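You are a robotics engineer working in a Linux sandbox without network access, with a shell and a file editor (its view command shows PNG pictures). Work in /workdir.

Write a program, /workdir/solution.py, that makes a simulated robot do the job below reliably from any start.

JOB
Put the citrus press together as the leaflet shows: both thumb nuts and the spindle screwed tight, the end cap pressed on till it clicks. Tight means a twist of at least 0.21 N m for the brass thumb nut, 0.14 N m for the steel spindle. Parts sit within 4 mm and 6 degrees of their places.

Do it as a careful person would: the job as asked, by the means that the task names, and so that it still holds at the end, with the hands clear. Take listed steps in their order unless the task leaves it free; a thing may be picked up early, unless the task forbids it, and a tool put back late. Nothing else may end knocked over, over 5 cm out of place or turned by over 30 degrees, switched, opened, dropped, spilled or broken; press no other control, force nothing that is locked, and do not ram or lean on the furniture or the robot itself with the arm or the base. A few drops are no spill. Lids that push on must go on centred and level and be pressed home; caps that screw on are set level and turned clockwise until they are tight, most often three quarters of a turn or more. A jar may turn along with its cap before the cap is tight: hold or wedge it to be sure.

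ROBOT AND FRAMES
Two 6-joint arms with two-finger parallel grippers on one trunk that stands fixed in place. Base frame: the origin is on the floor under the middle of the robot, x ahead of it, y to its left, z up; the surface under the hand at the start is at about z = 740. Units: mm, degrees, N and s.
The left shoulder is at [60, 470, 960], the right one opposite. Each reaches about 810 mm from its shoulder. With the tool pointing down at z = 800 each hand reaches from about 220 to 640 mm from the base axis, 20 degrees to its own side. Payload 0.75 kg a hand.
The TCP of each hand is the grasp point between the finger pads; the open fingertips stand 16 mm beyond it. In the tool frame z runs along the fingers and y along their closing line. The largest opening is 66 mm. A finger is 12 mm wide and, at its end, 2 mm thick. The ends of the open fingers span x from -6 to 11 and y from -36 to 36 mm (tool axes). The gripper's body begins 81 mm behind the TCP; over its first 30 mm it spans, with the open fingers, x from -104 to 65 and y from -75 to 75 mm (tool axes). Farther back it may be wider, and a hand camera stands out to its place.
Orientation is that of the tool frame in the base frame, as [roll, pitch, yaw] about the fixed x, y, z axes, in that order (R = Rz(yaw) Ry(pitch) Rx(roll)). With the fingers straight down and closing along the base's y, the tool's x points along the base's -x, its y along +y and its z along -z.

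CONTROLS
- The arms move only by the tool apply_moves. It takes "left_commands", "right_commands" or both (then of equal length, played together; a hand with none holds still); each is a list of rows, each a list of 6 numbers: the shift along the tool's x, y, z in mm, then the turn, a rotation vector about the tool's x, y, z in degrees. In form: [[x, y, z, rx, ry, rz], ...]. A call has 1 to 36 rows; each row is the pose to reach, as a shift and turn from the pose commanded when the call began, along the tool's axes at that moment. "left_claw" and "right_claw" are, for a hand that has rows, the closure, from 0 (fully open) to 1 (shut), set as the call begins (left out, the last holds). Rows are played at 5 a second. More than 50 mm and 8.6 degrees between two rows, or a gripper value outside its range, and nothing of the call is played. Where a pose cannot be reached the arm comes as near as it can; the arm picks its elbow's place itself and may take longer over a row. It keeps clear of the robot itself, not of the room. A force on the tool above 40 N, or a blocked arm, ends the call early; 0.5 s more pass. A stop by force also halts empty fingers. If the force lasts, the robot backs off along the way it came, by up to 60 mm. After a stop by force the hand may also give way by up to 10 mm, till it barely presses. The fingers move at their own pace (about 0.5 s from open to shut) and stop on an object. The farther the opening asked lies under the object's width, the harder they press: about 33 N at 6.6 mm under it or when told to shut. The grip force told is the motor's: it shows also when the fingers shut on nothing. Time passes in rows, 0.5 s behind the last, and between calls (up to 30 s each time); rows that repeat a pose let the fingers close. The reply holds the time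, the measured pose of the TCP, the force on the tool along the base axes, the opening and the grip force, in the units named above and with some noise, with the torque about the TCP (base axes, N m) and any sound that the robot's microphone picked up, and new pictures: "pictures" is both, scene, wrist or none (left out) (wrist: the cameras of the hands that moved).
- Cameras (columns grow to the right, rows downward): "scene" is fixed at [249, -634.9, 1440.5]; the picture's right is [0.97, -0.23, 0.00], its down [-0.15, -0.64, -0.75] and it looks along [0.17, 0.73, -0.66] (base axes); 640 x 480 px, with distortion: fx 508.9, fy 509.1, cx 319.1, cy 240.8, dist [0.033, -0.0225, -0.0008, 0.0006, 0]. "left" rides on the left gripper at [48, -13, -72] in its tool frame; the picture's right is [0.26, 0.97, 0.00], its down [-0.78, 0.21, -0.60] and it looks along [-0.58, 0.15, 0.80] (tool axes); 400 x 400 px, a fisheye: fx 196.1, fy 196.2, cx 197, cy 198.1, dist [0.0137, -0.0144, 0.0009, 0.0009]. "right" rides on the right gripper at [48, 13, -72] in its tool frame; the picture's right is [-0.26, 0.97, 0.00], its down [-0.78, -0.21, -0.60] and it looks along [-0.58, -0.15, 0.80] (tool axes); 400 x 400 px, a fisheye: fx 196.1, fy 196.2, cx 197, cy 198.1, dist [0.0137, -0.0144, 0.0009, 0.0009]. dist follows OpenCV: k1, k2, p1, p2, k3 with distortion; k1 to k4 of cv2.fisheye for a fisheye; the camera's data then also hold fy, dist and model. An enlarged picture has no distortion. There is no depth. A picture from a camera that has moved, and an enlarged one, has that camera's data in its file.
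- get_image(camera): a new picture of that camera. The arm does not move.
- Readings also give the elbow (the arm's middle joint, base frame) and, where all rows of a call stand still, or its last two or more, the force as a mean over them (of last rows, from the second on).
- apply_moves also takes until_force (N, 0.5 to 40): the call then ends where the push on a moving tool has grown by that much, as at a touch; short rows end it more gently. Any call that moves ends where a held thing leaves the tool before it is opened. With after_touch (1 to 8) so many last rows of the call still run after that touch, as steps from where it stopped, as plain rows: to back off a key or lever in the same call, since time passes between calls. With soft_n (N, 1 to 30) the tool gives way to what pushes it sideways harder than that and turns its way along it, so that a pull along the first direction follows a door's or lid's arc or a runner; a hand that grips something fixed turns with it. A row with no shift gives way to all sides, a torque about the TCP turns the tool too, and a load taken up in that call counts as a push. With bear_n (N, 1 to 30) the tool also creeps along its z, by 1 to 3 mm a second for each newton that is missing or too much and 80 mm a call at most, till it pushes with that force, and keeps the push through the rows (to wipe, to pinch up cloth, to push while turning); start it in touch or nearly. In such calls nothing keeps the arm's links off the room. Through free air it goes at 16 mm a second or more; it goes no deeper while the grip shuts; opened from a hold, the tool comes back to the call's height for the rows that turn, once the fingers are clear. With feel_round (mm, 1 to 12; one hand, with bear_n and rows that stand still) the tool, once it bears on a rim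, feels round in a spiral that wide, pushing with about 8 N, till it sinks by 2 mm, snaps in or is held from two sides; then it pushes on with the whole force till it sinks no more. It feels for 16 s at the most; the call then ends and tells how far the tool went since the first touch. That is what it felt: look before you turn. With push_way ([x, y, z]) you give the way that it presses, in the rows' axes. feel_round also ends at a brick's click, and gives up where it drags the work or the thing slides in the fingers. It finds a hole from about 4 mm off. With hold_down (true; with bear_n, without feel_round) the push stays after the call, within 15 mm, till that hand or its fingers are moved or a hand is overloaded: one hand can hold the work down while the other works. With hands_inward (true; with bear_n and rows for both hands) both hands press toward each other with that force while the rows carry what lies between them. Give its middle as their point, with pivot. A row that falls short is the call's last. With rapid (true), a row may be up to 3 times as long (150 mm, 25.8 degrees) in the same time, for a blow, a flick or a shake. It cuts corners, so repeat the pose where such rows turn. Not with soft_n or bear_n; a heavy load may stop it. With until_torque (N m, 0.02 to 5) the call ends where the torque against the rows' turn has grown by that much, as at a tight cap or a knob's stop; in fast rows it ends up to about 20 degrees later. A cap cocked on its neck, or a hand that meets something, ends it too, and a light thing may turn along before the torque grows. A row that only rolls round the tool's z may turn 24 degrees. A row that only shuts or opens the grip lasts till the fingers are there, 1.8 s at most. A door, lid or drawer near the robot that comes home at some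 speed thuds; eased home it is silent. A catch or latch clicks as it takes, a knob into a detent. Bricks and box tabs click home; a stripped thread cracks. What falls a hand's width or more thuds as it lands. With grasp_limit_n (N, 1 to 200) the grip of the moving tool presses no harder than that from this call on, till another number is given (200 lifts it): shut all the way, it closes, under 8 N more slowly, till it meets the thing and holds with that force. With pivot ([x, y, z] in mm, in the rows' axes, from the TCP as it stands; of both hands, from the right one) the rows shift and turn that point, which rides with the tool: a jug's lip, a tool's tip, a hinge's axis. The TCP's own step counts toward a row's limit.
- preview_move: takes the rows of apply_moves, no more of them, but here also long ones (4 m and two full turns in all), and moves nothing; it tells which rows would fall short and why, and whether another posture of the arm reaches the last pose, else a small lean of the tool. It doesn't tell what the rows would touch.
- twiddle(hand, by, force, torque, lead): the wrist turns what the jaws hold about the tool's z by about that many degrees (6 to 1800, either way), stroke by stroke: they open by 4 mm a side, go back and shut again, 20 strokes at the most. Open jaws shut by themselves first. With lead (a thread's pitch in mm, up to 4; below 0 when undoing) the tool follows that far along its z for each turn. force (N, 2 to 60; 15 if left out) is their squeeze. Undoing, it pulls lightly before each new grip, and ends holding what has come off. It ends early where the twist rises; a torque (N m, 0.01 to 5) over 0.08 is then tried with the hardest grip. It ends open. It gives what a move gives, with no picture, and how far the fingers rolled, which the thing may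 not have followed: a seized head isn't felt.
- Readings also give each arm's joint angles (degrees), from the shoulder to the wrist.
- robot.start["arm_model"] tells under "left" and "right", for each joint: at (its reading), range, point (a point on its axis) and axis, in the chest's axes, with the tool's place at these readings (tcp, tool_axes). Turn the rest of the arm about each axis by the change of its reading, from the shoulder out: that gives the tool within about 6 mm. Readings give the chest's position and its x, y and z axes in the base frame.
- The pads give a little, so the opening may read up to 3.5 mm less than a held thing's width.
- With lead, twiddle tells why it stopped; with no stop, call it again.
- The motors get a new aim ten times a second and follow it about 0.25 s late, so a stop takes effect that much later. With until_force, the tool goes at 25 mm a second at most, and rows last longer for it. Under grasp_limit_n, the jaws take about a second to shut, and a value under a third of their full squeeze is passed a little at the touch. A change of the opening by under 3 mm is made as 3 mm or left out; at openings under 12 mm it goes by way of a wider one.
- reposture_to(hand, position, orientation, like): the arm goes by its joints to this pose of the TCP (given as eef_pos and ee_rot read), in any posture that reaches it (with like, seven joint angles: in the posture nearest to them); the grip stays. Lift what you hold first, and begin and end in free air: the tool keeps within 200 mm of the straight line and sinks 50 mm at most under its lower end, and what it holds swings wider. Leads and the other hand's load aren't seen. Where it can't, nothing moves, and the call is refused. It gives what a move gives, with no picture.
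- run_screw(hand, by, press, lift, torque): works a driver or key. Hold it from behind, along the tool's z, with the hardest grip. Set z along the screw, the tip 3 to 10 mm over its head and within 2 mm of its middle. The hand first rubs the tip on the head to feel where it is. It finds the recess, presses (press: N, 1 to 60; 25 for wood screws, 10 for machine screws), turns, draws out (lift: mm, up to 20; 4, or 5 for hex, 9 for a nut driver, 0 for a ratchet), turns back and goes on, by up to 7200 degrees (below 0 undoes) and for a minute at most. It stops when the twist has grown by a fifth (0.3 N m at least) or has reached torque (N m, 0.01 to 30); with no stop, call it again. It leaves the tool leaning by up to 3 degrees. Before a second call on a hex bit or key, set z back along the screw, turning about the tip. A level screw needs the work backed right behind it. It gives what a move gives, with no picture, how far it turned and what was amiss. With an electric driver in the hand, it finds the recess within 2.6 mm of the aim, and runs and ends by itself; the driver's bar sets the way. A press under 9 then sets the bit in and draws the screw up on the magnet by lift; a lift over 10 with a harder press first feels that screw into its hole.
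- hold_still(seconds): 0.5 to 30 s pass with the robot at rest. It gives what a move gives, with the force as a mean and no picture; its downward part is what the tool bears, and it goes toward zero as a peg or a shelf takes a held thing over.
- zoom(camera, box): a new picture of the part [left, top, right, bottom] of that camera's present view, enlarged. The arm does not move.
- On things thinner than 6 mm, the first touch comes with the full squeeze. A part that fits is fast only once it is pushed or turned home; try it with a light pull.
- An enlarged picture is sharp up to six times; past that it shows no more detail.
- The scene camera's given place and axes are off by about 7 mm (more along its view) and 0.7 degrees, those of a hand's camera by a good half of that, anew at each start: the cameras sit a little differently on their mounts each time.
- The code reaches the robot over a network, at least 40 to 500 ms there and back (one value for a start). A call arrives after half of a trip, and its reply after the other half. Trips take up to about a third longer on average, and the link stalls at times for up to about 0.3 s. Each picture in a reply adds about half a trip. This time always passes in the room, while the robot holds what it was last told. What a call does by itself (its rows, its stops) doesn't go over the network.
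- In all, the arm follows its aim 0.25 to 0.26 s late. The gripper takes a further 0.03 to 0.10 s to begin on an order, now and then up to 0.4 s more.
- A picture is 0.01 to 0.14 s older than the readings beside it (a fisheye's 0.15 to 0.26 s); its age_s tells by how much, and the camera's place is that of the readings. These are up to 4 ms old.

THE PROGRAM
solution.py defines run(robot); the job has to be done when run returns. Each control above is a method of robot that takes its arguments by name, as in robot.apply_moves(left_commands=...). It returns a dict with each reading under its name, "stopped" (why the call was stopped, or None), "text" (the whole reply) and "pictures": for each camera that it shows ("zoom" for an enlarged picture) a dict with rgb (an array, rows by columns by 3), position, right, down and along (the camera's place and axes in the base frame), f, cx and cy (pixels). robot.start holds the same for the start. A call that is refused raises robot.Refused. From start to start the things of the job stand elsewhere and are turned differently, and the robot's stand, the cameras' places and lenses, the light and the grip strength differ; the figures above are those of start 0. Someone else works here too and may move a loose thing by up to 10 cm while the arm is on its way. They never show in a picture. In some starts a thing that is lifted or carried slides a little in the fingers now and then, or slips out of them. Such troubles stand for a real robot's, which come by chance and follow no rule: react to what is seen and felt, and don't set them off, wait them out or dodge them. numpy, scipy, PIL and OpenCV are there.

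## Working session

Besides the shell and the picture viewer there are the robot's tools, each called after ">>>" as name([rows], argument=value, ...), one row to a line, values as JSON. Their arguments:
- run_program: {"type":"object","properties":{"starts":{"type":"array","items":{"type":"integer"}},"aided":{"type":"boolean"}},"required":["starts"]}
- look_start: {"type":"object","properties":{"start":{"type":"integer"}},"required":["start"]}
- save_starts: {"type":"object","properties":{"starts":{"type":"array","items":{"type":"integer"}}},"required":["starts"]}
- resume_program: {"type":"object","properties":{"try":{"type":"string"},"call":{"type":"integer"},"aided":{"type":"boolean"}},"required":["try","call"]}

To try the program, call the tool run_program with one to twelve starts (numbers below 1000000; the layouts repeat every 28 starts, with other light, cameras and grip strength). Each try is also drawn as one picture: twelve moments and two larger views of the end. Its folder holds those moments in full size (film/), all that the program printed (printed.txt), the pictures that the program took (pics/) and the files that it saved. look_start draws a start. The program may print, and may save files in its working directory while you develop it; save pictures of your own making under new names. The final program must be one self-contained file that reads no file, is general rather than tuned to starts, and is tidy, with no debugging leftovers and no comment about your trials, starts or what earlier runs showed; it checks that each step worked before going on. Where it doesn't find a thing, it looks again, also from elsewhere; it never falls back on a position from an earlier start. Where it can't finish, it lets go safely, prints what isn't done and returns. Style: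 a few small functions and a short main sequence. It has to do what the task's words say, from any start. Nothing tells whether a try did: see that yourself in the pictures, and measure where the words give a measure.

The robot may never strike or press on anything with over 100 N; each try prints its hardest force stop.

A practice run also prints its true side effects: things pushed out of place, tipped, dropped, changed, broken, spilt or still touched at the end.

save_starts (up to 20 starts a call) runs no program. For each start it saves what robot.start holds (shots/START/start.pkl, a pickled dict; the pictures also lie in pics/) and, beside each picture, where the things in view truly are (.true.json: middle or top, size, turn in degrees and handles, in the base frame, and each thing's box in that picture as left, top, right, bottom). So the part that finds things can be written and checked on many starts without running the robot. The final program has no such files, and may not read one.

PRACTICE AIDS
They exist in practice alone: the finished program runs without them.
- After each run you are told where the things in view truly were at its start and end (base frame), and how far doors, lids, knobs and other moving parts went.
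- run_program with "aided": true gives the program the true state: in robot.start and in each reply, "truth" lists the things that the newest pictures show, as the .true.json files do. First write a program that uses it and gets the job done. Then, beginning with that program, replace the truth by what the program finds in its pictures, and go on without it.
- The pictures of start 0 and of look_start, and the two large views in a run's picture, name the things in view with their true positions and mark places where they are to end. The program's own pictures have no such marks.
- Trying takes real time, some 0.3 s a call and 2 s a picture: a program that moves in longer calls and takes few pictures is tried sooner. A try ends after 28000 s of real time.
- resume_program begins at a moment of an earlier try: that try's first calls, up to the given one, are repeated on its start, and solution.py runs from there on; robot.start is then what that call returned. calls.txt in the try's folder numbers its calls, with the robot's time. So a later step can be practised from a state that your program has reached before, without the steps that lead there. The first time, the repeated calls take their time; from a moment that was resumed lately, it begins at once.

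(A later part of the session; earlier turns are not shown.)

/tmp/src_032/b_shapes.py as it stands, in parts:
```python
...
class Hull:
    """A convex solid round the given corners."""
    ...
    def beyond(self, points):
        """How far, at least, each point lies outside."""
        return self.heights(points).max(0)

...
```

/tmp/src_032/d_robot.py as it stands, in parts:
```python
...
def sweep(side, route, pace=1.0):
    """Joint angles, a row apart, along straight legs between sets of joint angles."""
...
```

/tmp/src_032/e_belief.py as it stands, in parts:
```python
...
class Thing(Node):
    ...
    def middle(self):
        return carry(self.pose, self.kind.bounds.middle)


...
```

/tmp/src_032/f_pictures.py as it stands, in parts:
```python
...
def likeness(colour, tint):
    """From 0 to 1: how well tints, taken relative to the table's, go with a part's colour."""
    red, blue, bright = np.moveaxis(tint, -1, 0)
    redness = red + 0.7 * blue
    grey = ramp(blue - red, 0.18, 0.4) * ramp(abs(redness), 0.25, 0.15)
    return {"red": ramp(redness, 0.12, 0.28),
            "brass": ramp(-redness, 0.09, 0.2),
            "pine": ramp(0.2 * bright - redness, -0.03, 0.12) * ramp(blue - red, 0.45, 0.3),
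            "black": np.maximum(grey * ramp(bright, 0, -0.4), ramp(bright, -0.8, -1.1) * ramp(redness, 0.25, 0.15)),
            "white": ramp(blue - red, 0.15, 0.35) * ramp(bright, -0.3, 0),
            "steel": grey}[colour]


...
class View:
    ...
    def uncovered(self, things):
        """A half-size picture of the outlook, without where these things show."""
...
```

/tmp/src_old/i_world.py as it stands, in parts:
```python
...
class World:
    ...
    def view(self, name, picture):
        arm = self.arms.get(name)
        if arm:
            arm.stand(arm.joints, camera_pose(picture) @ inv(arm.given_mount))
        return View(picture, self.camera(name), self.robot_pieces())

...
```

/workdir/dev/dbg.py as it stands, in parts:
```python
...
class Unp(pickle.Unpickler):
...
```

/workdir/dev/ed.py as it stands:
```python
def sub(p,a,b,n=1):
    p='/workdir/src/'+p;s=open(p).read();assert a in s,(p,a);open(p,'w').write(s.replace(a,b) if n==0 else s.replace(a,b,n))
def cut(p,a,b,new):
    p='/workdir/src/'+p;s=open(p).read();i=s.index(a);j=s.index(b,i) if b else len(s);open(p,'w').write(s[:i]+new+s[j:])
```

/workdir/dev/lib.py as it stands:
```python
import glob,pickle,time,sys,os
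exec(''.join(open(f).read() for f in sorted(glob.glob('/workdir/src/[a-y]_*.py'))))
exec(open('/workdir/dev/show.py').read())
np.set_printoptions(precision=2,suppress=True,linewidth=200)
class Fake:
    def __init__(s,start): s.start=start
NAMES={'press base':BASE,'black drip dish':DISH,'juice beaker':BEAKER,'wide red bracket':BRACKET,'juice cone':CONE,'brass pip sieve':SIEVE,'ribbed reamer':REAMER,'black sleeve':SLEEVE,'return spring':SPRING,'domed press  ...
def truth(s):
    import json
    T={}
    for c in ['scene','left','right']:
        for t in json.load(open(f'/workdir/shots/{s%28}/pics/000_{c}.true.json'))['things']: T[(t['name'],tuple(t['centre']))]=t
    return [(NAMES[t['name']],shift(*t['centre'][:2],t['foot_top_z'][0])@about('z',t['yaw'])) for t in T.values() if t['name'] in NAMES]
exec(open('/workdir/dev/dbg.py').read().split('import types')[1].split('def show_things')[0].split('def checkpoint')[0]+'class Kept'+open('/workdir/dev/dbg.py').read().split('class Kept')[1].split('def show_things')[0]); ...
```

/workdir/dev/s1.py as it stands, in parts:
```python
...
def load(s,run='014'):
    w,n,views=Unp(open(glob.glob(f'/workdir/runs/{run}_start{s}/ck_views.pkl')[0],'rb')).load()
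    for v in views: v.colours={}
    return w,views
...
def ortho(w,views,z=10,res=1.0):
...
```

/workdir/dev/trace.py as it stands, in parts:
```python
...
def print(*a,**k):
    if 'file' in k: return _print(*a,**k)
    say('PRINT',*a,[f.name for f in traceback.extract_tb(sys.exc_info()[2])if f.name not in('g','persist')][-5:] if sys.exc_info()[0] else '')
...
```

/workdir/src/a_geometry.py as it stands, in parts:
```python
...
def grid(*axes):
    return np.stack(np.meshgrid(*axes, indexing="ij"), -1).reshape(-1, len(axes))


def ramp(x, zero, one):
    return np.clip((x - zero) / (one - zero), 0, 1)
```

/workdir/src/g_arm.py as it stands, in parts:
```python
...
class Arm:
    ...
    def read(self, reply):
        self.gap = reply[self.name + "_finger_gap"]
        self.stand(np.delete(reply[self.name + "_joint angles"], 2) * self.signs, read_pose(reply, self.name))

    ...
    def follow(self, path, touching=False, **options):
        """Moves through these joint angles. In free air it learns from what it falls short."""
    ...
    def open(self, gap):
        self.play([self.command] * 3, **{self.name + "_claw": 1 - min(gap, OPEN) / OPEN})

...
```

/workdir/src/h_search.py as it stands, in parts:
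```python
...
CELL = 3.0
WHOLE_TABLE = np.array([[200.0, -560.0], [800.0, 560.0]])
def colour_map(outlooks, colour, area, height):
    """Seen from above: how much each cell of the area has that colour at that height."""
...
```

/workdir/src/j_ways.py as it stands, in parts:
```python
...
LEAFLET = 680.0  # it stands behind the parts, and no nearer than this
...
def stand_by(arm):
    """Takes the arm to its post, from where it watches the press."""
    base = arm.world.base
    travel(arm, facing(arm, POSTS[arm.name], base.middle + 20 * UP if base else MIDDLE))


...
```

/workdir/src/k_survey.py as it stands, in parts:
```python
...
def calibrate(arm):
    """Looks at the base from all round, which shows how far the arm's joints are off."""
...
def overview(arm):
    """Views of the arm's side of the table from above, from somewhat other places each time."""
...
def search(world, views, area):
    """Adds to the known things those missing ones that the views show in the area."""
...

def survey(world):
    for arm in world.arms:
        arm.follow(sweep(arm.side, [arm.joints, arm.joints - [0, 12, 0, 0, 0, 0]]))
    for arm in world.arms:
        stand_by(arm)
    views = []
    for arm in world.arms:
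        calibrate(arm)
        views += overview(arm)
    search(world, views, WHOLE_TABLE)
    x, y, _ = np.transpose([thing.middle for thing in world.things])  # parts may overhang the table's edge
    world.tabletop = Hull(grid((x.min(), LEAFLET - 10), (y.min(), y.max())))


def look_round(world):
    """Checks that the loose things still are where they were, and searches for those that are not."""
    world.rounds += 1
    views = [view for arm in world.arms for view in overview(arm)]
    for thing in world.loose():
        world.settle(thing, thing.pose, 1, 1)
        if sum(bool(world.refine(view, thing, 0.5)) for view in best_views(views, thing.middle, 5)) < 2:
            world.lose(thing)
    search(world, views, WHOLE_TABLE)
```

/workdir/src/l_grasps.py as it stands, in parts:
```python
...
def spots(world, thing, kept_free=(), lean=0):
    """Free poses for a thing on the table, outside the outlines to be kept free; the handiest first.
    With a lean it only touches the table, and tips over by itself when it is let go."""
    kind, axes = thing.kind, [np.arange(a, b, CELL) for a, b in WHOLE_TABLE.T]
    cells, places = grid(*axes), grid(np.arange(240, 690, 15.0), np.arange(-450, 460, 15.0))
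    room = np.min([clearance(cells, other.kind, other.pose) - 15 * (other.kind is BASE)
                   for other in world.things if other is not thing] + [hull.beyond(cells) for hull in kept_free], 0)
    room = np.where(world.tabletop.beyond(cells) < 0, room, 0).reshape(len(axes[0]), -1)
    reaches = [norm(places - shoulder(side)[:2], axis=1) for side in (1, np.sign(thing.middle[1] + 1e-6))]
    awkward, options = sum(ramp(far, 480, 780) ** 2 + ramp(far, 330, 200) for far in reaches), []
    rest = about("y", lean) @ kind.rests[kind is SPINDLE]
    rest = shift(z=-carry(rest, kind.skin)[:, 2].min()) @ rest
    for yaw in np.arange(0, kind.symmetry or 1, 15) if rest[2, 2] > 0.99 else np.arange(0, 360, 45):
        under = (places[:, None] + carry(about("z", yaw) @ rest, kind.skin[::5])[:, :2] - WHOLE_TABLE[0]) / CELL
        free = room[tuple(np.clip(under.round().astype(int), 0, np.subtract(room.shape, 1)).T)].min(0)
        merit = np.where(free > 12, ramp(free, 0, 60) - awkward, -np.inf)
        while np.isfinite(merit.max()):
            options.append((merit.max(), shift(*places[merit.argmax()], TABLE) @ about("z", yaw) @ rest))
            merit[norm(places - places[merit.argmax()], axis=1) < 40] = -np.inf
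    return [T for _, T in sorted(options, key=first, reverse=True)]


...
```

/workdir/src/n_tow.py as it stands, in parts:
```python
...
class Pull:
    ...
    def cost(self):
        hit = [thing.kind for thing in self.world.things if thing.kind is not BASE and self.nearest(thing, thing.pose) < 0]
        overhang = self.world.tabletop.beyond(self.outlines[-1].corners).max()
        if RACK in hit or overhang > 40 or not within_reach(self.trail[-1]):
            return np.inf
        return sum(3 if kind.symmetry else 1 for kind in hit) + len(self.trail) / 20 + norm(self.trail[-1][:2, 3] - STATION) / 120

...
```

```bash
cd /workdir; cat src/o_fitting.py src/p_screwing.py src/q_main.py; cat dev/trace.py dev/s3.py dev/ed.py
```

```text
# ---------------------------------------------------------------- fitting the parts

# A part's place in the press: how far toward a column, the height of its underside, the heights at
# which it may catch on its way down, and how far it slides by itself where the hand cannot follow.
Place = namedtuple("Place", "kind x seat gates slide", defaults=[0])
DOWN_A_COLUMN = (TIP, 206.5)


def frame_at(world, place, height):
    return world.base.pose @ shift(place.x, 0, height)


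def fetch(world, place, height):
    """Gets the part into a hand, above its place. Gives that arm."""
    for _ in range(6):
        things = [thing for thing in world.loose() if thing.kind is place.kind]
        if not things:
            raise Trouble(f"the {place.kind.name} was not found")
        for arm in world.arms:
            attend(arm, place.gates[0])
        astray = [thing for thing in things if clearance(thing.middle[:2], BASE, world.base.pose) < 0]
        move, final = next_move(world, astray or things, frame_at(world, place, height))
        if final:
            pick(move)
            travel(move.arm, move.place.above)
            confirm(move.arm, move.thing)
            watch(move.arm)
            if abs(angle(move.thing.local[:3, 2], -UP) - move.hold.tilt) > 14:
                raise Trouble(f"the {place.kind.name} has turned in the fingers")
            return move.arm
        set_down(move)
    raise Trouble(f"the {place.kind.name} did not get to its place")


def wiggle(arm, goal, radius):
    """Rubs the held thing round in a spiral, out and in again."""
    turns = np.arange(1, 25)
    radii = radius * np.minimum(np.minimum(turns / 12, 1), (24 - turns) / 3)
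    arm.go(*[tool_for(arm, goal @ shift(r * np.cos(a), r * np.sin(a)) @ about("z", r * np.sin(0.37 * a)))
             for r, a in zip(radii, turns * np.pi / 4)], step=8, touching=True)


def pass_gate(arm, place, gate):
    """Lowers the held thing past a height where it may catch."""
    thing, at = arm.held, functools.partial(frame_at, arm.world, place)
    threaded, deep = gate != place.gates[0], max(gate - 7, place.seat - 2)
    arm.go(tool_for(arm, at(gate + 7)), step=12, touching=threaded)
    for attempt in range(4):
        watch(arm)
        align(arm, at(gate + 4), 1)
        arm.go(tool_for(arm, at(deep)), step=3, touching=True)
        if offset(thing, at(gate))[1] > -2.5:
            wiggle(arm, at(deep), 2 + attempt / 2)
        watch(arm)
        sideways, height, _ = offset(thing, at(gate))
        if sideways < 4 and height < -2.5:
            return
        arm.go(tool_for(arm, at(gate + 7)), step=3, touching=True)
        arm.let_slide(50)
        sees(arm, thing)
    raise Trouble(f"the {thing.kind.name} does not go in")


def seated(world, thing, place):
    sideways, height, tilt = offset(thing, frame_at(world, place, place.seat))
    return thing.kind is place.kind and sideways < 3.5 and -12 < height < 3 and tilt < 5


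def looks_seated(world, thing, place):
    """Whether the pictures show a part no worse in its place than where its edges were fitted."""
    views = [view for arm in world.arms if (view := arm.zoom(thing.middle + (thing.kind.bounds.radius + 20) * BALL))]
    others = [other for other in world.things if other is not thing]
    there, elsewhere = (support(views, thing.kind, T, spread(0.5, 0.5), others)
                        for T in (frame_at(world, place, place.seat), thing.pose))
    return there > max(elsewhere - 0.03, 0.6 * thing.kind.crispness)


def inspect(world, thing, place):
    """Checks with both cameras that a part sits in its place; if not, it counts as loose again."""
    world.belief.attach(thing, world.base, spread(1, 1))
    for tries in (2, 16):
        world.mistrust(thing)
        found = [world.examine(arm, thing.middle, thing.kind.bounds.radius + 12, tries).get(thing) for arm in world.arms]
        if any(found) and seated(world, thing, place) or looks_seated(world, thing, place):
            sunk = any(found) and seated(world, thing, place) and thing.local[2, 3] < place.seat - 2
            thing.local = shift(place.x, 0, thing.local[2, 3] if sunk else place.seat)
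            return world.belief.define(thing, spread(0.8, 0.7))
    world.belief.attach(thing, world.table, spread(1, 1))
    raise Trouble(f"the {thing.kind.name} does not sit in its place")


def release(arm, place):
    """Leaves the held part in the press, and checks how it sits."""
    world, thing = arm.world, arm.held
    world.belief.attach(thing, world.base, spread(1, 1.5))
    thing.local = raised(thing.local, -place.slide)
    let_go(arm)
    attend(arm, place.seat + place.kind.height / 2)
    return inspect(world, thing, place)


def search_press(world, place):
    """Looks whether a missing part has fallen into its place, or has caught on the way there."""
    thing, heights = Thing(place.kind), np.arange(place.seat - 2, place.gates[0] + 12, 16)
    poses = [frame_at(world, place, height) for height in heights]
    views = [view for arm in world.arms for T in poses[::3]
             if (view := arm.zoom(carry(T, place.kind.bounds.middle + 16 * UP + (place.kind.bounds.radius + 35) * BALL)))]
    _, T = max((edge_vote(place.kind, T, views, world.things, np.arange(-8, 9, 2)) for T in poses), key=first)
    world.settle(thing, T)
    if len({view.camera.arm for view in views if world.refine(view, thing, 0.6, 8)}) < 2:
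        world.lose(thing)


def put_in(world, place):
    """Fetches a part and lowers it into its place, unless it is there."""
    if place.kind in missing(world):
        for arm in world.arms:
            attend(arm, (place.seat + place.gates[0]) / 2)
        search_press(world, place)
    for thing in world.things:
        if seated(world, thing, place):
            return inspect(world, thing, place)
    lowest = place.seat + place.slide
    arm = fetch(world, place, lowest)
    for gate in place.gates:
        pass_gate(arm, place, gate)
    if offset(arm.held, frame_at(world, place, lowest))[1] > 12:
        arm.go(tool_for(arm, frame_at(world, place, lowest + 6)), step=12, touching=True, until_force=20)
    arm.go(tool_for(arm, frame_at(world, place, lowest - 3 * (not place.slide))), step=3, touching=True)
    watch(arm)
    return release(arm, place)


# ---------------------------------------------------------------- screwing and pressing

Thread = namedtuple("Thread", "pitch end torque")  # end is the height at which the part is screwed home
ROLL = 155  # how far the hand rolls to either side in a stroke
FREE_TWIST = 0.04  # what the wrist's own friction adds to the twist that is read
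SNUG = 0.08  # the twist at which a light grip has done its part
UPRIGHT = {NUT: Hold(Grip(29.4, 6.5, ()), 0, 0), SPINDLE: Hold(Grip(26, 33, ()), 0, 0), CAP: Hold(Grip(0, 17, ()), 0, 0)}


def height_of(world, thing):
    """Looks how high a part stands in the press now, and whether the press has crept."""
    world.belief.loosen(world.base, spread((0.7, 0.7, 0), (0, 0, 0.4)))
    world.belief.loosen(thing, spread((0.2, 0.2, 1), 0.7))
    found = [world.examine(arm, thing.middle, thing.kind.bounds.radius + 15, 4).get(thing) for arm in world.arms]
    if not any(found):
        confirm(world.arms[1], thing)
    return thing.local[2, 3]


def upright_over(arm, place, height):
    """The tool's pose on a part that stands straight at that height, rolled as the tool is now."""
    T = frame_at(arm.world, place, height) @ arm.hold.pose
    return T @ about("z", twist(T, arm.pose)[5])


def come_over(world, thing, place):
    """Brings the left hand, upright and open, just above a part in the press."""
    arm, hold = world.arms[0], UPRIGHT[place.kind]
    visit = visits(world, thing, frame_at(world, place, thing.local[2, 3] + 5))(arm, hold)
    if visit is None:
        raise Trouble(f"the hand cannot get over the {thing.kind.name}")
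    attend(arm.other, place.seat)
    travel(arm, visit.above)
    arm.hold = hold
    arm.open(hold.opening)
    steer(arm, upright_over(arm, place, height_of(world, thing) + 14), 1.5)
    return arm


def roll(arm, by, gap, wait=4, **options):
    """Sets the fingers, waits so many rows, and rolls the hand. Gives the twist that is left on it."""
    turns = np.r_[np.zeros(wait), np.linspace(0, by, int(abs(by) / 22) + 2)[1:], by, by]
    rows = {arm.name + "_commands": [[0, 0, 0, 0, 0, float(turn)] for turn in turns], arm.name + "_claw": 1 - gap / OPEN}
    reply = arm.act("apply_moves", arm.command + [0, 0, 0, 0, 0, by], **rows, **options)
    if reply["stopped"]:
        raise Trouble(reply["stopped"])
    return reply[arm.name + "_ft_torque"][2] - FREE_TWIST


def run_down(arm, free):
    """One stroke with a light grip: fast for so many free degrees, then in steps. Tells whether the part got snug."""
    twist_left = roll(arm, np.clip(free, 2, ROLL - arm.command[5]), 0, grasp_limit_n=15)
    while arm.command[5] < ROLL - 10 and twist_left < SNUG:
        twist_left = roll(arm, 20, 0, 0)
    return twist_left >= SNUG


def nip_up(arm, torque):
    """Turns on in small steps with the whole grip, up to that torque or till the fingers slip.
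    Gives the most twist that was reached."""
    twists, gap = [roll(arm, 2, 0, 6, grasp_limit_n=200)], arm.gap
    while len(twists) < 25 and max(twists) < torque and arm.gap > gap - 1 and twists[-1] > max(twists) - 0.16:
        twists.append(roll(arm, 2 if twists[-1] > torque / 3 else 4, 0, 0))
    return max(twists)


def screw_on(world, place, thread):
    """Puts a part on its thread, screws it down stroke by stroke, then tight with something to spare.
    Where the fingers slip before that, it settles for less to spare."""
    thing = put_in(world, place)
    arm, snug, twists = come_over(world, thing, place), False, []
    for _ in range(22):
        roll(arm, -ROLL - arm.command[5], arm.hold.opening)
        left = height_of(world, thing) - thread.end
        steer(arm, upright_over(arm, place, thread.end + left), 1.2, step=8)
        if snug and left < 1.5:
            twists.append(nip_up(arm, thread.torque + 0.11))
            if max(twists) > thread.torque + max(0.14 - 0.03 * len(twists), 0.02):
                let_go(arm)
                attend(arm, thread.end)
                return inspect(world, thing, place._replace(seat=thread.end))
            snug = twists[-1] > 2 * SNUG
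        else:
            snug = run_down(arm, 360 * (left - 0.5) / thread.pitch) or left < 0.3
            thing.local = raised(thing.local, -np.clip(left, 0, thread.pitch * ROLL / 180))
    raise Trouble(f"the {thing.kind.name} does not get tight")


def press_on(world, place):
    """Puts a part in its place and pushes on it with the shut fingertips, ever harder, till it clicks."""
    thing = put_in(world, place)
    arm = come_over(world, thing, place)
    arm.open(0)
    steer(arm, upright_over(arm, place, height_of(world, thing) + 3), 1, 6)
    for push in (12, 18, 24, 30):
        arm.act("apply_moves", left_commands=[[0] * 6] * 12, bear_n=push)
        if clicked := "snap" in world.heard or "click" in world.heard:
            break
    arm.act("apply_moves", left_commands=[[0, 0, -back, 0, 0, 0] for back in range(6, 40 + push, 6)])
    arm.open(OPEN)
    attend(arm, place.seat)
    inspect(world, thing, place)
    if not clicked:
        raise Trouble(f"the {thing.kind.name} did not click")


# ---------------------------------------------------------------- the job

STEPS = [(put_in, Place(DISH, 0, 15, (20,))),
         (put_in, Place(BEAKER, 0, 18, (29,))),
         (put_in, Place(SLEEVE, -COLUMN, 20, DOWN_A_COLUMN)),
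         (put_in, Place(SLEEVE, COLUMN, 20, DOWN_A_COLUMN)),
         (put_in, Place(BRACKET, 0, 105, DOWN_A_COLUMN, 50)),
         (put_in, Place(CONE, 0, 93.5, (108,))),
         (put_in, Place(SIEVE, 0, 115.5, (122.5,))),
         (put_in, Place(REAMER, 0, 124.7, (131.5,))),
         (put_in, Place(SPRING, -COLUMN, 113, DOWN_A_COLUMN)),
         (put_in, Place(SPRING, COLUMN, 113, DOWN_A_COLUMN)),
         (put_in, Place(PLATE, 0, 168, DOWN_A_COLUMN)),
         (put_in, Place(BRIDGE, 0, 206.8, (TIP,))),
         (screw_on, Place(NUT, -COLUMN, 229.2, (TIP + 1,)), Thread(1.25, 221.2, 0.21)),
         (screw_on, Place(NUT, COLUMN, 229.2, (TIP + 1,)), Thread(1.25, 221.2, 0.21)),
         (screw_on, Place(SPINDLE, 0, 203, (221,)), Thread(1.5, 193.8, 0.14)),
         (put_in, Place(WHEEL, 0, 237.2, (260.7,))),
         (press_on, Place(CAP, 0, 250.2, (260.7,)))]

TRIES = 7


def get_clear(arm):
    """After trouble: takes the hand out of where it is, and puts down what it still holds."""
    world, thing = arm.world, arm.held
    if thing and arm.gap < arm.hold.width / 2:
        world.lose(thing)
        thing = arm.held = None
    if not thing and arm.hold:
        arm.open(arm.hold.opening)
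    if arm.way_out is None or norm(twist(arm.pose, arm.way_out)) > 10:
        with contextlib.suppress(Trouble):
            lift_out(arm)
    if thing:
        sees(arm, thing)
        arm.hold = copy.copy(arm.hold)
        arm.hold.pose = inv(thing.local)
        options = (visits(world, thing, spot)(arm, arm.hold) for lean in (0, 20, 40) for spot in spots(world, thing, (), lean)[:40])
        if (visit := next(filter(None, options), None)) is None:
            raise Trouble(f"there is no place to put the {thing.kind.name} down")
        put_down(arm, visit)
    stand_by(arm)


def persist(world, task, *arguments):
    """Does a task; after trouble it clears the hands, looks round and tries again."""
    for attempt in range(TRIES):
        try:
            if attempt:
                for arm in world.arms:
                    get_clear(arm)
                find_base(world)
                look_round(world)
            return task(world, *arguments)
        except Trouble as trouble:
            print("Trouble:", trouble)
            world.failed.append(world.trying)
    raise Trouble("too many tries")


def run(robot):
    world, left = World(robot), list(STEPS)
    try:
        survey(world)
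        persist(world, bring_base_near)
        while left:
            persist(world, *left[0])
            del left[0]
        print("The press is put together.")
    except Trouble as trouble:
        for arm in world.arms:
            with contextlib.suppress(Trouble):
                get_clear(arm)
        print(f"Given up ({trouble}). Not done:", ", ".join(place.kind.name for _, place, *_ in left))
def wrap(name,before=None,after=None):
    f=globals()[name]
    def g(*a,**k):
        if before: before(*a,**k)
        r=f(*a,**k)
        if after: after(r,*a,**k)
        return r
    globals()[name]=g
def rep(thing,goal,m): say(m,thing.kind.name,'offset',np.array(offset(thing,goal)),(inv(goal)@thing.pose)[:3,3])
wrap('pick',lambda m:say('PICK',m.thing.kind.name,m.arm.name,m.thing.middle[:2].round(),'->',m.place.frame[:3,3].round(),'tilt',m.hold.tilt,'cost %.1f'%m.cost),lambda r,m:say('  held gap',m.arm.gap,'in hand',twist(inv(m.hold.pose),m.thing.local@inv(about('z',heading((m.thing.local@m.hold.pose)[:2,0]))))[:3] if 0 else twist(m.hold.pose,about('z',heading(m.hold.pose[:2,1])-heading(inv(m.thing.local)[:2,1]))@inv(m.thing.local))))
wrap('tow',lambda p:say('TOW',p.x,round(heading(p.way)),len(p.trail),p.hold.tilt,'from',p.world.base.pose[:2,3],round(heading(p.world.base.pose[:2,0])),'expect',p.trail[min(len(p.trail)-1,10)][:2,3],round(heading(p.trail[min(len(p.trail)-1,10)][:2,0]))),lambda r,p:say('TOWED',p.world.base.pose[:2,3],round(heading(p.world.base.pose[:2,0]))))
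wrap('wiggle',lambda a,g,r:rep(a.held,g,' WIGGLE'),lambda _,a,g,r:rep(a.held,g,' wiggled'))
wrap('pass_gate',None,lambda _,a,p,g:rep(a.held,frame_at(a.world,p,g),' gate %g'%g))
wrap('inspect',None,lambda _,w,t,p:rep(t,frame_at(w,p,p.seat),'DONE'))
wrap('look_round',None,lambda _,w:show_things(w))
wrap('survey',None,lambda _,w:(show_things(w),checkpoint(w,'survey')))
DBG['step']=0
def _after(r,w,task,*a):
    DBG['step']+=1;checkpoint(w,(a[0].kind.name.split()[-1]+('' if not a[0].x else '+' if a[0].x>0 else '-')) if a else 'towed')
wrap('persist',None,_after)
_print=print
def print(*a,**k):
    if 'file' in k: return _print(*a,**k)
    say('PRINT',*a,[f.name for f in traceback.extract_tb(sys.exc_info()[2])if f.name not in('g','persist')][-5:] if sys.exc_info()[0] else '')
_run=run
def guarded(f,*a):
    try: f(*a)
    except Exception: say(traceback.format_exc()[-1500:])
    finish()
def run(robot): guarded(_run,robot)
_persist=persist
def once(world,task,*a):
    task(world,*a);_after(0,world,task,*a)
if 'roll' in globals():
    wrap('roll',None,lambda r,a,by,gap,*x,**k:gap or say('  ROLL %.0f twist %.2f lag %.1f'%(by,r,a.command[5]-a.reading[5]),a.gap,DBG['r']['left_grasp_force'],DBG['r']['left_ft_force']))
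    wrap('height_of',None,lambda r,w,t:say('  AT',t.local[:3,3],'tilt %.1f'%angle(t.local[:3,2],UP),'base',w.base.pose[:2,3]))
wrap('search_press',None,lambda _,w,p:(say('SEARCHED PRESS'),show_things(w)))
wrap('sight_base',None,lambda s,*a:say('  sight',s and (round(s.found,2),s.count)))
wrap('looks_seated',None,lambda r,w,t,p:rep(t,frame_at(w,p,p.seat),' LOOKS_SEATED %s'%r))
wrap('support',None,lambda r,v,k,T,d,o:d[0,0]<1 and say('  support %.2f'%r))
wrap('nip_up',None,lambda r,*a:say('NIP %.2f'%r))
# offline: plans the tow and all moves on the surveyed layouts
exec(open('/workdir/dev/s1.py').read().split("if __name__")[0])
def surveyed(s):
    f=f'/tmp/w{s}.pkl'
    if not os.path.exists(f):
        w,views=load(s);search(w,views,WHOLE_TABLE);pickle.dump((w,0,0),open(f,'wb'))
    w=Unp(open(f,'rb')).load()[0];x,y,_=np.transpose([t.middle for t in w.things]);w.tabletop=Hull(grid((x.min(),670),(y.min(),y.max())));w.failed=[];return w
def set_down(move):
    print('   aside',move.thing.kind.name,move.arm.name[0],move.thing.middle[:2].round(),move.place.frame[:2,3],'%.1f'%move.cost,move.hold.tilt);move.arm.world.settle(move.thing,move.place.frame)
def tow(p):
    T=p.trail[min(len(p.trail)-1,10)];print('   tow',p.arm.name,p.x,round(heading(p.way)),len(p.trail),p.hold.tilt,'->',T[:2,3].round(),round(heading(T[:2,0])));p.world.settle(p.world.base,T)
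def plan_all(w):
    t0=time.time();out=[]
    try:
        bring_base_near(w);print('   %.0f s'%(time.time()-t0))
        for task,p,*th in STEPS:
            goal=frame_at(w,p,p.seat+p.slide)
            for _ in range(6):
                m,final=next_move(w,[t for t in w.loose() if t.kind is p.kind],goal)
                out.append('%s%s:%s%d(%.1f)'%('' if final else '>',m.thing.kind.name.split()[-1][:4],m.arm.name[0],m.hold.tilt,m.cost))
                if final: break
                w.settle(m.thing,m.place.frame)
            else: raise Trouble('loop '+p.kind.name)
            w.settle(m.thing,frame_at(w,p,p.seat));w.belief.attach(m.thing,w.base,spread(1,1))
            if task is not put_in and not visits(w,m.thing,frame_at(w,p,p.seat+5))(w.arms[0],UPRIGHT[p.kind]): out.append('NOT-OVER')
            if th: m.thing.local=shift(p.x,0,th[0].end)
    except Trouble as e: print('TROUBLE',e)
    print(' '.join(out),'%.0f s'%(time.time()-t0),flush=True)
if __name__=='__main__':
  for s in map(int,sys.argv[1:]):
    w=surveyed(s);print('==',s,w.base.middle.round(),[k.name for k in missing(w)]);plan_all(w)
def sub(p,a,b,n=1):
    p='/workdir/src/'+p;s=open(p).read();assert a in s,(p,a);open(p,'w').write(s.replace(a,b) if n==0 else s.replace(a,b,n))
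def cut(p,a,b,new):
    p='/workdir/src/'+p;s=open(p).read();i=s.index(a);j=s.index(b,i) if b else len(s);open(p,'w').write(s[:i]+new+s[j:])
```

```bash
cd /workdir; cat dev/s1.py; ls runs | tr '\n' ' '; ls /tmp/w*.pkl; df -h /workdir | tail -1; cat sm.py
```

```text
exec(open('/workdir/dev/lib.py').read())
View.__getstate__=lambda s:{k:v for k,v in s.__dict__.items() if k not in('ridges','outlook')}
def load(s,run='014'):
    w,n,views=Unp(open(glob.glob(f'/workdir/runs/{run}_start{s}/ck_views.pkl')[0],'rb')).load()
    for v in views: v.colours={}
    return w,views
def report(w,s):
    T=truth(s);out=[]
    for k,P in T:
        d=[norm(t.middle[:2]-P[:2,3]) for t in w.things if t.kind is k]
        if not d or min(d)>6: out.append('%s %s'%(k.name,'MISSING' if not d else 'off %.0f'%min(d)))
    return out
def ortho(w,views,z=10,res=1.0):
    xs,ys=np.arange(800,200,-res),np.arange(560,-560,-res);cells=grid(xs,ys,[TABLE+z]);im=np.zeros((len(cells),3));best=np.zeros(len(cells))
    for v in views:
        px=v.project(carry(inv(v.camera.pose),cells));x,y=np.clip(px+.5,0,v.size-1).astype(int).T;ok=v.shows(px)&(v.outlook[y//8,x//8]>0)
        q=unit(v.camera.pose[:3,3]-cells)[:,2]*ok;m=q>best;im[m]=v.image[y[m],x[m]];best[m]=q[m]
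    im=np.uint8(im.reshape(len(xs),len(ys),3)).copy()
    for t in w.things:
        u=np.int32([(560-t.middle[1])/res,(800-t.middle[0])/res]);H=Hull(carry(t.pose,t.kind.skin[:, :]*[1,1,1])[:,:2]);P=H.corners[ConvexHull(H.corners).vertices]
        cv2.polylines(im,[np.int32(np.c_[560-P[:,1],800-P[:,0]]/res)],True,(0,255,0));cv2.putText(im,t.kind.name.split()[-1][:5],tuple(u+[8,-8]),0,.4,(0,0,255),1)
    return im
if __name__=='__main__':
  for s in map(int,sys.argv[1:]):
    w,views=load(s);t0=time.time();search(w,views,WHOLE_TABLE)
    print(s,len(views),'%.0f s'%(time.time()-t0),[k.name for k in missing(w)],report(w,s),[(t.kind.name,t.middle.round(),round(angle(t.pose[:3,2],UP))) for t in w.things if t.kind in(SPINDLE,CAP,RACK) or t.pose[2,2]<.99 or t.pose[2,3]>TABLE+2],flush=True)
    cv2.imwrite(f'/tmp/o{s}.png',ortho(w,views)[...,::-1])
002_start0 003_start0 004_start0 004_start1 005_start1 006_start0 006_start2 007_start1 008_start3 008_start8 009_start1 010_start1 011_start3 012_start1 012_start15 013_start1 014_start10 014_start11 014_start17 014_start19 014_start3 014_start4 014_start5 014_start8 015_start1 016_start1 017_start1 017_start17 017_start19 018_start19 019_start19 020_start1 020_start17 020_start19 021_start1 021_start19 022_start1 023_start1 024_start1 025_start1 026_start1 027_start1 028_start1 029_start1 030_start5 031_start0 031_start19 031_start2 031_start3 031_start5 031_start8 032_start11 032_start12 032_start17 032_start19 032_start6 032_start7 032_start8 032_start9 /tmp/w10.pkl
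/tmp/w11.pkl
/tmp/w17.pkl
/tmp/w19.pkl
/tmp/w3.pkl
/tmp/w4.pkl
/tmp/w5.pkl
/tmp/w8.pkl
/dev/vda        252G  6.2G   75G   8% /
import sys,re,glob
for d in sorted(sum((glob.glob(f'/workdir/runs/{a}*') for a in sys.argv[1:]),[])):
    out=[];L=open(d+'/dbg.txt').read().split('\n')
    for l in L:
        m=re.match(r' *([\d.]+) #(\d+) +(.*)',l)
        if not m:
            if re.match(r'\w*Error|.*Trouble:',l): out.append('\n  !! '+l[:200])
            continue
        t,n,s=m.groups()
        if s.startswith('PRINT'): out.append(f'\n  {t} #{n} '+s[6:230].replace("'",'')+'\n  ')
        elif s.startswith('PICK'): w=s.split(' [')[0].split();out.append(f"{w[-2][:5]}:{w[-1][0]}{re.search(r'tilt (\d+)',s)[1]}")
        elif s.startswith('DONE'): out.append('OK')
        elif s.startswith('TOWED'): out.append('towed'+re.sub(r'\.\d*|\s+(?=\])','',s[5:]).replace('  ',' '))
        elif s.startswith('HEARD'): out.append(f'({s[6:]}#{n})')
        elif 'STOPPED' in s: out.append(f'(STOP#{n})')
        elif s.startswith('NIP'): out.append('n'+s[6:])
        elif s.startswith('LOOKS_SEATED'): out.append('('+s[6:18].lower()+')')
        elif s.startswith('WIGGLE'): out.append('~')
        elif 'MISSING' in s and not s.endswith('[]'): out.append('MISSING'+s.split('MISSING')[1])
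        elif s.startswith('real'): out.append(f'| {t} s, '+s)
    print('==',d.split('/')[-1],' '.join(out))
```

```bash
cd /workdir; cat > /tmp/o.py <<'E'
exec(open('/workdir/dev/s1.py').read().split("if __name__")[0])
ims=[]
for s in (3,4,5,8,10,11,17,19):
    w,views=load(s); w2=Unp(open(f'/tmp/w{s}.pkl','rb')).load()[0]
    im=ortho(w2,views,0,2.2);cv2.putText(im,str(s),(5,20),0,.7,(255,0,0),2);ims.append(im)
while len(ims)<9: ims.append(ims[0]*0)
cv2.imwrite('/tmp/o.png',np.vstack([np.hstack(ims[i:i+3]) for i in (0,3,6)])[...,::-1])
E
time python3 /tmp/o.py
```

```text
real	0m10.312s
user	0m17.201s
sys	0m0.491s
```

View /tmp/o.png

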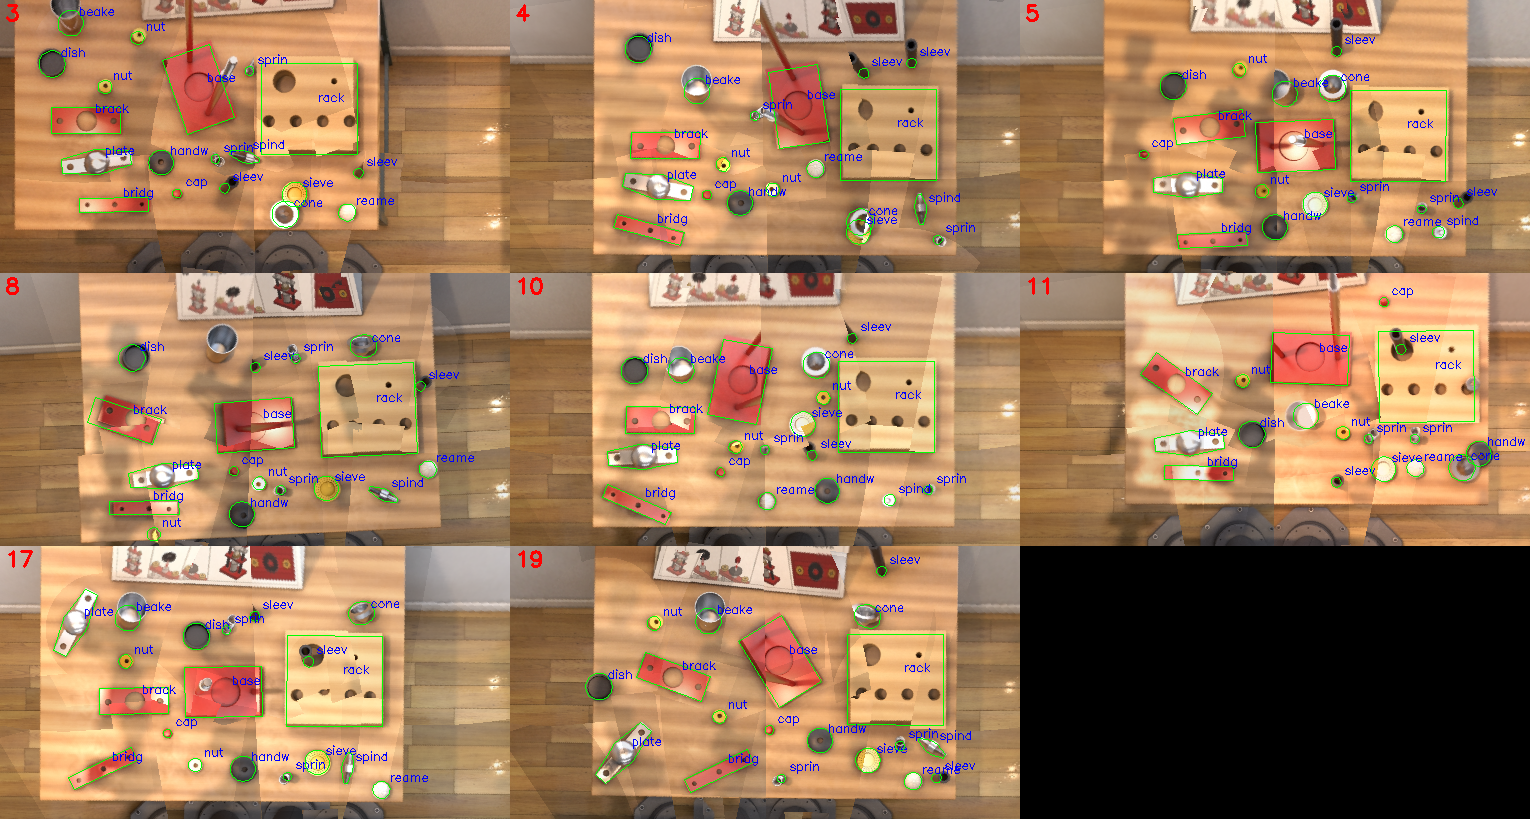

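```bash
cd /workdir; cat > /tmp/e.py <<'E'
exec(open('/workdir/dev/ed.py').read())
sub('f_pictures.py','''            "steel": grey}[colour]''','''            "steel": grey,
            "table": ramp(bright, -1.2, 0)}[colour]''')
cut('k_survey.py','def survey(world):','def look_round','''def tabletop(world, views):
    """The table before the leaflet. Its edges lie beyond the things' middles, where it gets darker most steeply."""
    light = colour_map({view: view.uncovered([]) for view in views}, "table", WHOLE_TABLE, 0)
    middles = (np.array([thing.middle[:2] for thing in world.things]) - WHOLE_TABLE[0]) / CELL
    low, high = np.clip([middles.min(0), middles.max(0)], 4, np.subtract(light.shape, 5)).astype(int)
    rise_x = np.median((light[4:] - light[:-4])[:, low[1]:high[1]], 1)
    rise_y = np.median((light[:, 4:] - light[:, :-4])[low[0]:high[0]], 0)
    near, right, left = rise_x[:low[0]].argmax(), rise_y[:low[1]].argmax(), high[1] + rise_y[high[1] - 2:].argmin() - 2
    (near, right), (_, left) = (np.array([(near, right), (near, left)]) + 2) * CELL + WHOLE_TABLE[0]
    return Hull(grid((near, LEAFLET), (right, left)))


def survey(world):
    for arm in world.arms:
        arm.follow(sweep(arm.side, [arm.joints, arm.joints - [0, 12, 0, 0, 0, 0]]))
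    for arm in world.arms:
        stand_by(arm)
    views = []
    for arm in world.arms:
        calibrate(arm)
        views += overview(arm)
    search(world, views, WHOLE_TABLE)
    world.tabletop = tabletop(world, views)


''')
sub('l_grasps.py','world.tabletop.beyond(cells) < 0','world.tabletop.beyond(cells) < -12')
sub('n_tow.py','overhang > 40','overhang > 15')
E
python3 /tmp/e.py; ./mk.sh dev/trace.py; head -20 dev/lib.py; cat > /tmp/o.py <<'E'
exec(open('/workdir/dev/s1.py').read().split("if __name__")[0])
ims=[]
for s in (3,4,5,8,10,11,17,19):
    w,views=load(s); w2=Unp(open(f'/tmp/w{s}.pkl','rb')).load()[0]
    H=tabletop(w2,views);print(s,H.corners.min(0),H.corners.max(0),np.ptp(H.corners,axis=0));w2.tabletop=H;pickle.dump((w2,0,0),open(f'/tmp/w{s}.pkl','wb'))
    im=ortho(w2,views,0,2.2);cv2.putText(im,str(s),(5,20),0,.7,(255,0,0),2)
    P=H.corners[[0,1,3,2]];cv2.polylines(im,[np.int32(np.c_[560-P[:,1],800-P[:,0]]/2.2)],True,(0,0,255));ims.append(im)
while len(ims)<9: ims.append(ims[0]*0)
cv2.imwrite('/tmp/o.png',np.vstack([np.hstack(ims[i:i+3]) for i in (0,3,6)])[...,::-1])
E
python3 /tmp/o.py
```

```text
2330 solution.py
import glob,pickle,time,sys,os
exec(''.join(open(f).read() for f in sorted(glob.glob('/workdir/src/[a-y]_*.py'))))
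exec(open('/workdir/dev/show.py').read())
np.set_printoptions(precision=2,suppress=True,linewidth=200)
class Fake:
    def __init__(s,start): s.start=start
NAMES={'press base':BASE,'black drip dish':DISH,'juice beaker':BEAKER,'wide red bracket':BRACKET,'juice cone':CONE,'brass pip sieve':SIEVE,'ribbed reamer':REAMER,'black sleeve':SLEEVE,'return spring':SPRING,'domed press plate':PLATE,'narrow red bridge':BRIDGE,'black handwheel':WHEEL,'brass thumb nut':NUT,'steel spindle':SPINDLE}
def truth(s):
    import json
    T={}
    for c in ['scene','left','right']:
        for t in json.load(open(f'/workdir/shots/{s%28}/pics/000_{c}.true.json'))['things']: T[(t['name'],tuple(t['centre']))]=t
    return [(NAMES[t['name']],shift(*t['centre'][:2],t['foot_top_z'][0])@about('z',t['yaw'])) for t in T.values() if t['name'] in NAMES]
exec(open('/workdir/dev/dbg.py').read().split('import types')[1].split('def show_things')[0].split('def checkpoint')[0]+'class Kept'+open('/workdir/dev/dbg.py').read().split('class Kept')[1].split('def show_things')[0]);DBG={}
3 [ 296. -272.] [680. 529.] [384. 801.]
4 [ 239. -422.] [680. 376.] [441. 798.]
5 [ 236. -422.] [680. 376.] [444. 798.]
8 [ 218. -398.] [680. 397.] [462. 795.]
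10 [ 242. -419.] [680. 382.] [438. 801.]
11 [ 293. -470.] [680. 328.] [387. 798.]
17 [ 239. -329.] [680. 472.] [441. 801.]
19 [ 248. -422.] [680. 376.] [432. 798.]
```

View /tmp/o.png

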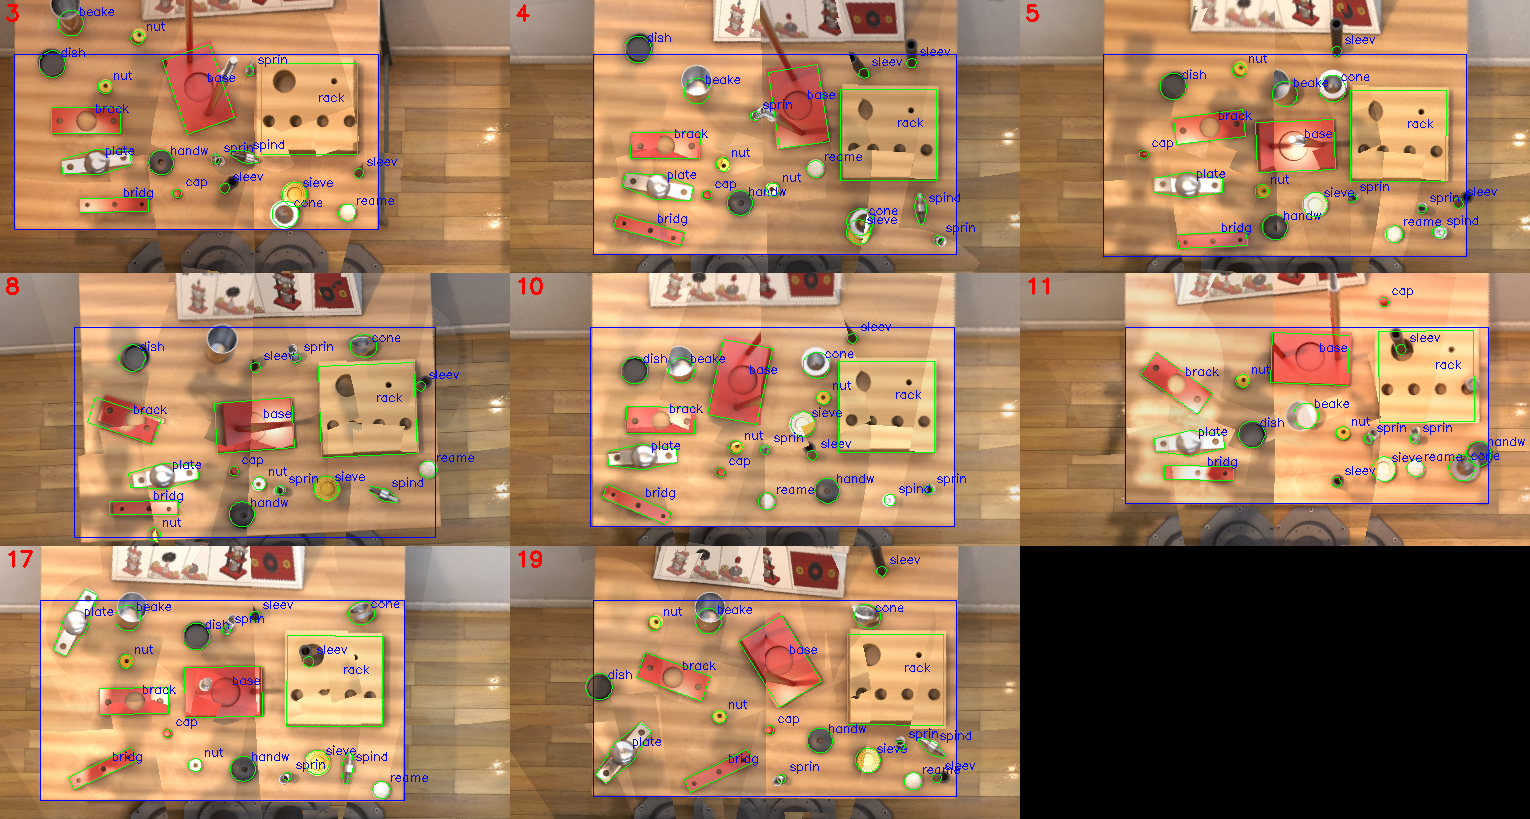

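```bash
cd /workdir; sed -i 's/;x,y,_=np.transpose(\[t.middle for t in w.things\]);w.tabletop=Hull(grid((x.min(),670),(y.min(),y.max())))//' dev/s3.py; (timeout 550 python3 dev/s3.py 11 3 > /tmp/a.txt 2>&1 &  timeout 550 python3 dev/s3.py 10 > /tmp/b.txt 2>&1; wait); cat /tmp/a.txt /tmp/b.txt
```

```text
== 11 [611. -78. 857.] ['spindle']
   aside beaker r [486. -69.] [345. -15.] 2.0 25
   aside thumb nut l [562.  71.] [495. 300.] 3.3 25
   aside drip dish l [445.  50.] [360. 285.] 3.1 0
   tow left 58.0 144 35 72 -> [554. -15.] 113
   aside press plate l [425. 187.] [405.  45.] 3.9 0
   aside bracket l [556. 216.] [615. 225.] 5.9 10
   aside thumb nut l [495. 300.] [330.  45.] 1.8 0
   aside drip dish l [360. 285.] [390. -90.] 4.5 25
   tow left 58.0 110 27 66 -> [519.  79.] 111
   tow left 58.0 107 17 72 -> [489. 174.] 109
   tow left 58.0 119 7 66 -> [463. 227.] 112
   119 s
Traceback (most recent call last):
  File "/workdir/dev/s3.py", line 31, in <module>
    w=surveyed(s);print('==',s,w.base.middle.round(),[k.name for k in missing(w)]);plan_all(w)
                                                                                   ~~~~~~~~^^^
  File "/workdir/dev/s3.py", line 19, in plan_all
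    m,final=next_move(w,[t for t in w.loose() if t.kind is p.kind],goal)
            ~~~~~~~~~^^^^^^^^^^^^^^^^^^^^^^^^^^^^^^^^^^^^^^^^^^^^^^^^^^^
  File "<string>", line 1585, in next_move
IndexError: list index out of range
== 10 [561.  54. 858.] []
   aside spring l [411.  -1.] [375. -30.] 2.2 35
   aside end cap l [361.  97.] [330. 210.] 2.4 0
   aside thumb nut l [417.  64.] [540. 345.] 2.1 0
   tow left 58.0 170 23 72 -> [462.  71.] 169
   aside reamer r [298.  -5.] [285. -45.] 1.5 0
   tow left 58.0 179 14 66 -> [363.  78.] 174
   tow left -58.0 123 3 66 -> [352.  88.] 180
   129 s
dish:l45(5.6) beak:l60(4.1) slee:r62(3.6) slee:r62(3.6) brac:l10(3.3) cone:r45(6.0) siev:r45(5.2) ream:l0(3.6) spri:l35(2.9) spri:r35(2.5) plat:l0(2.5) brid:l0(1.9) nut:l0(1.6) nut:r25(3.0) spin:r40(2.5) hand:r35(3.5) cap:l0(2.4) 160 s
```

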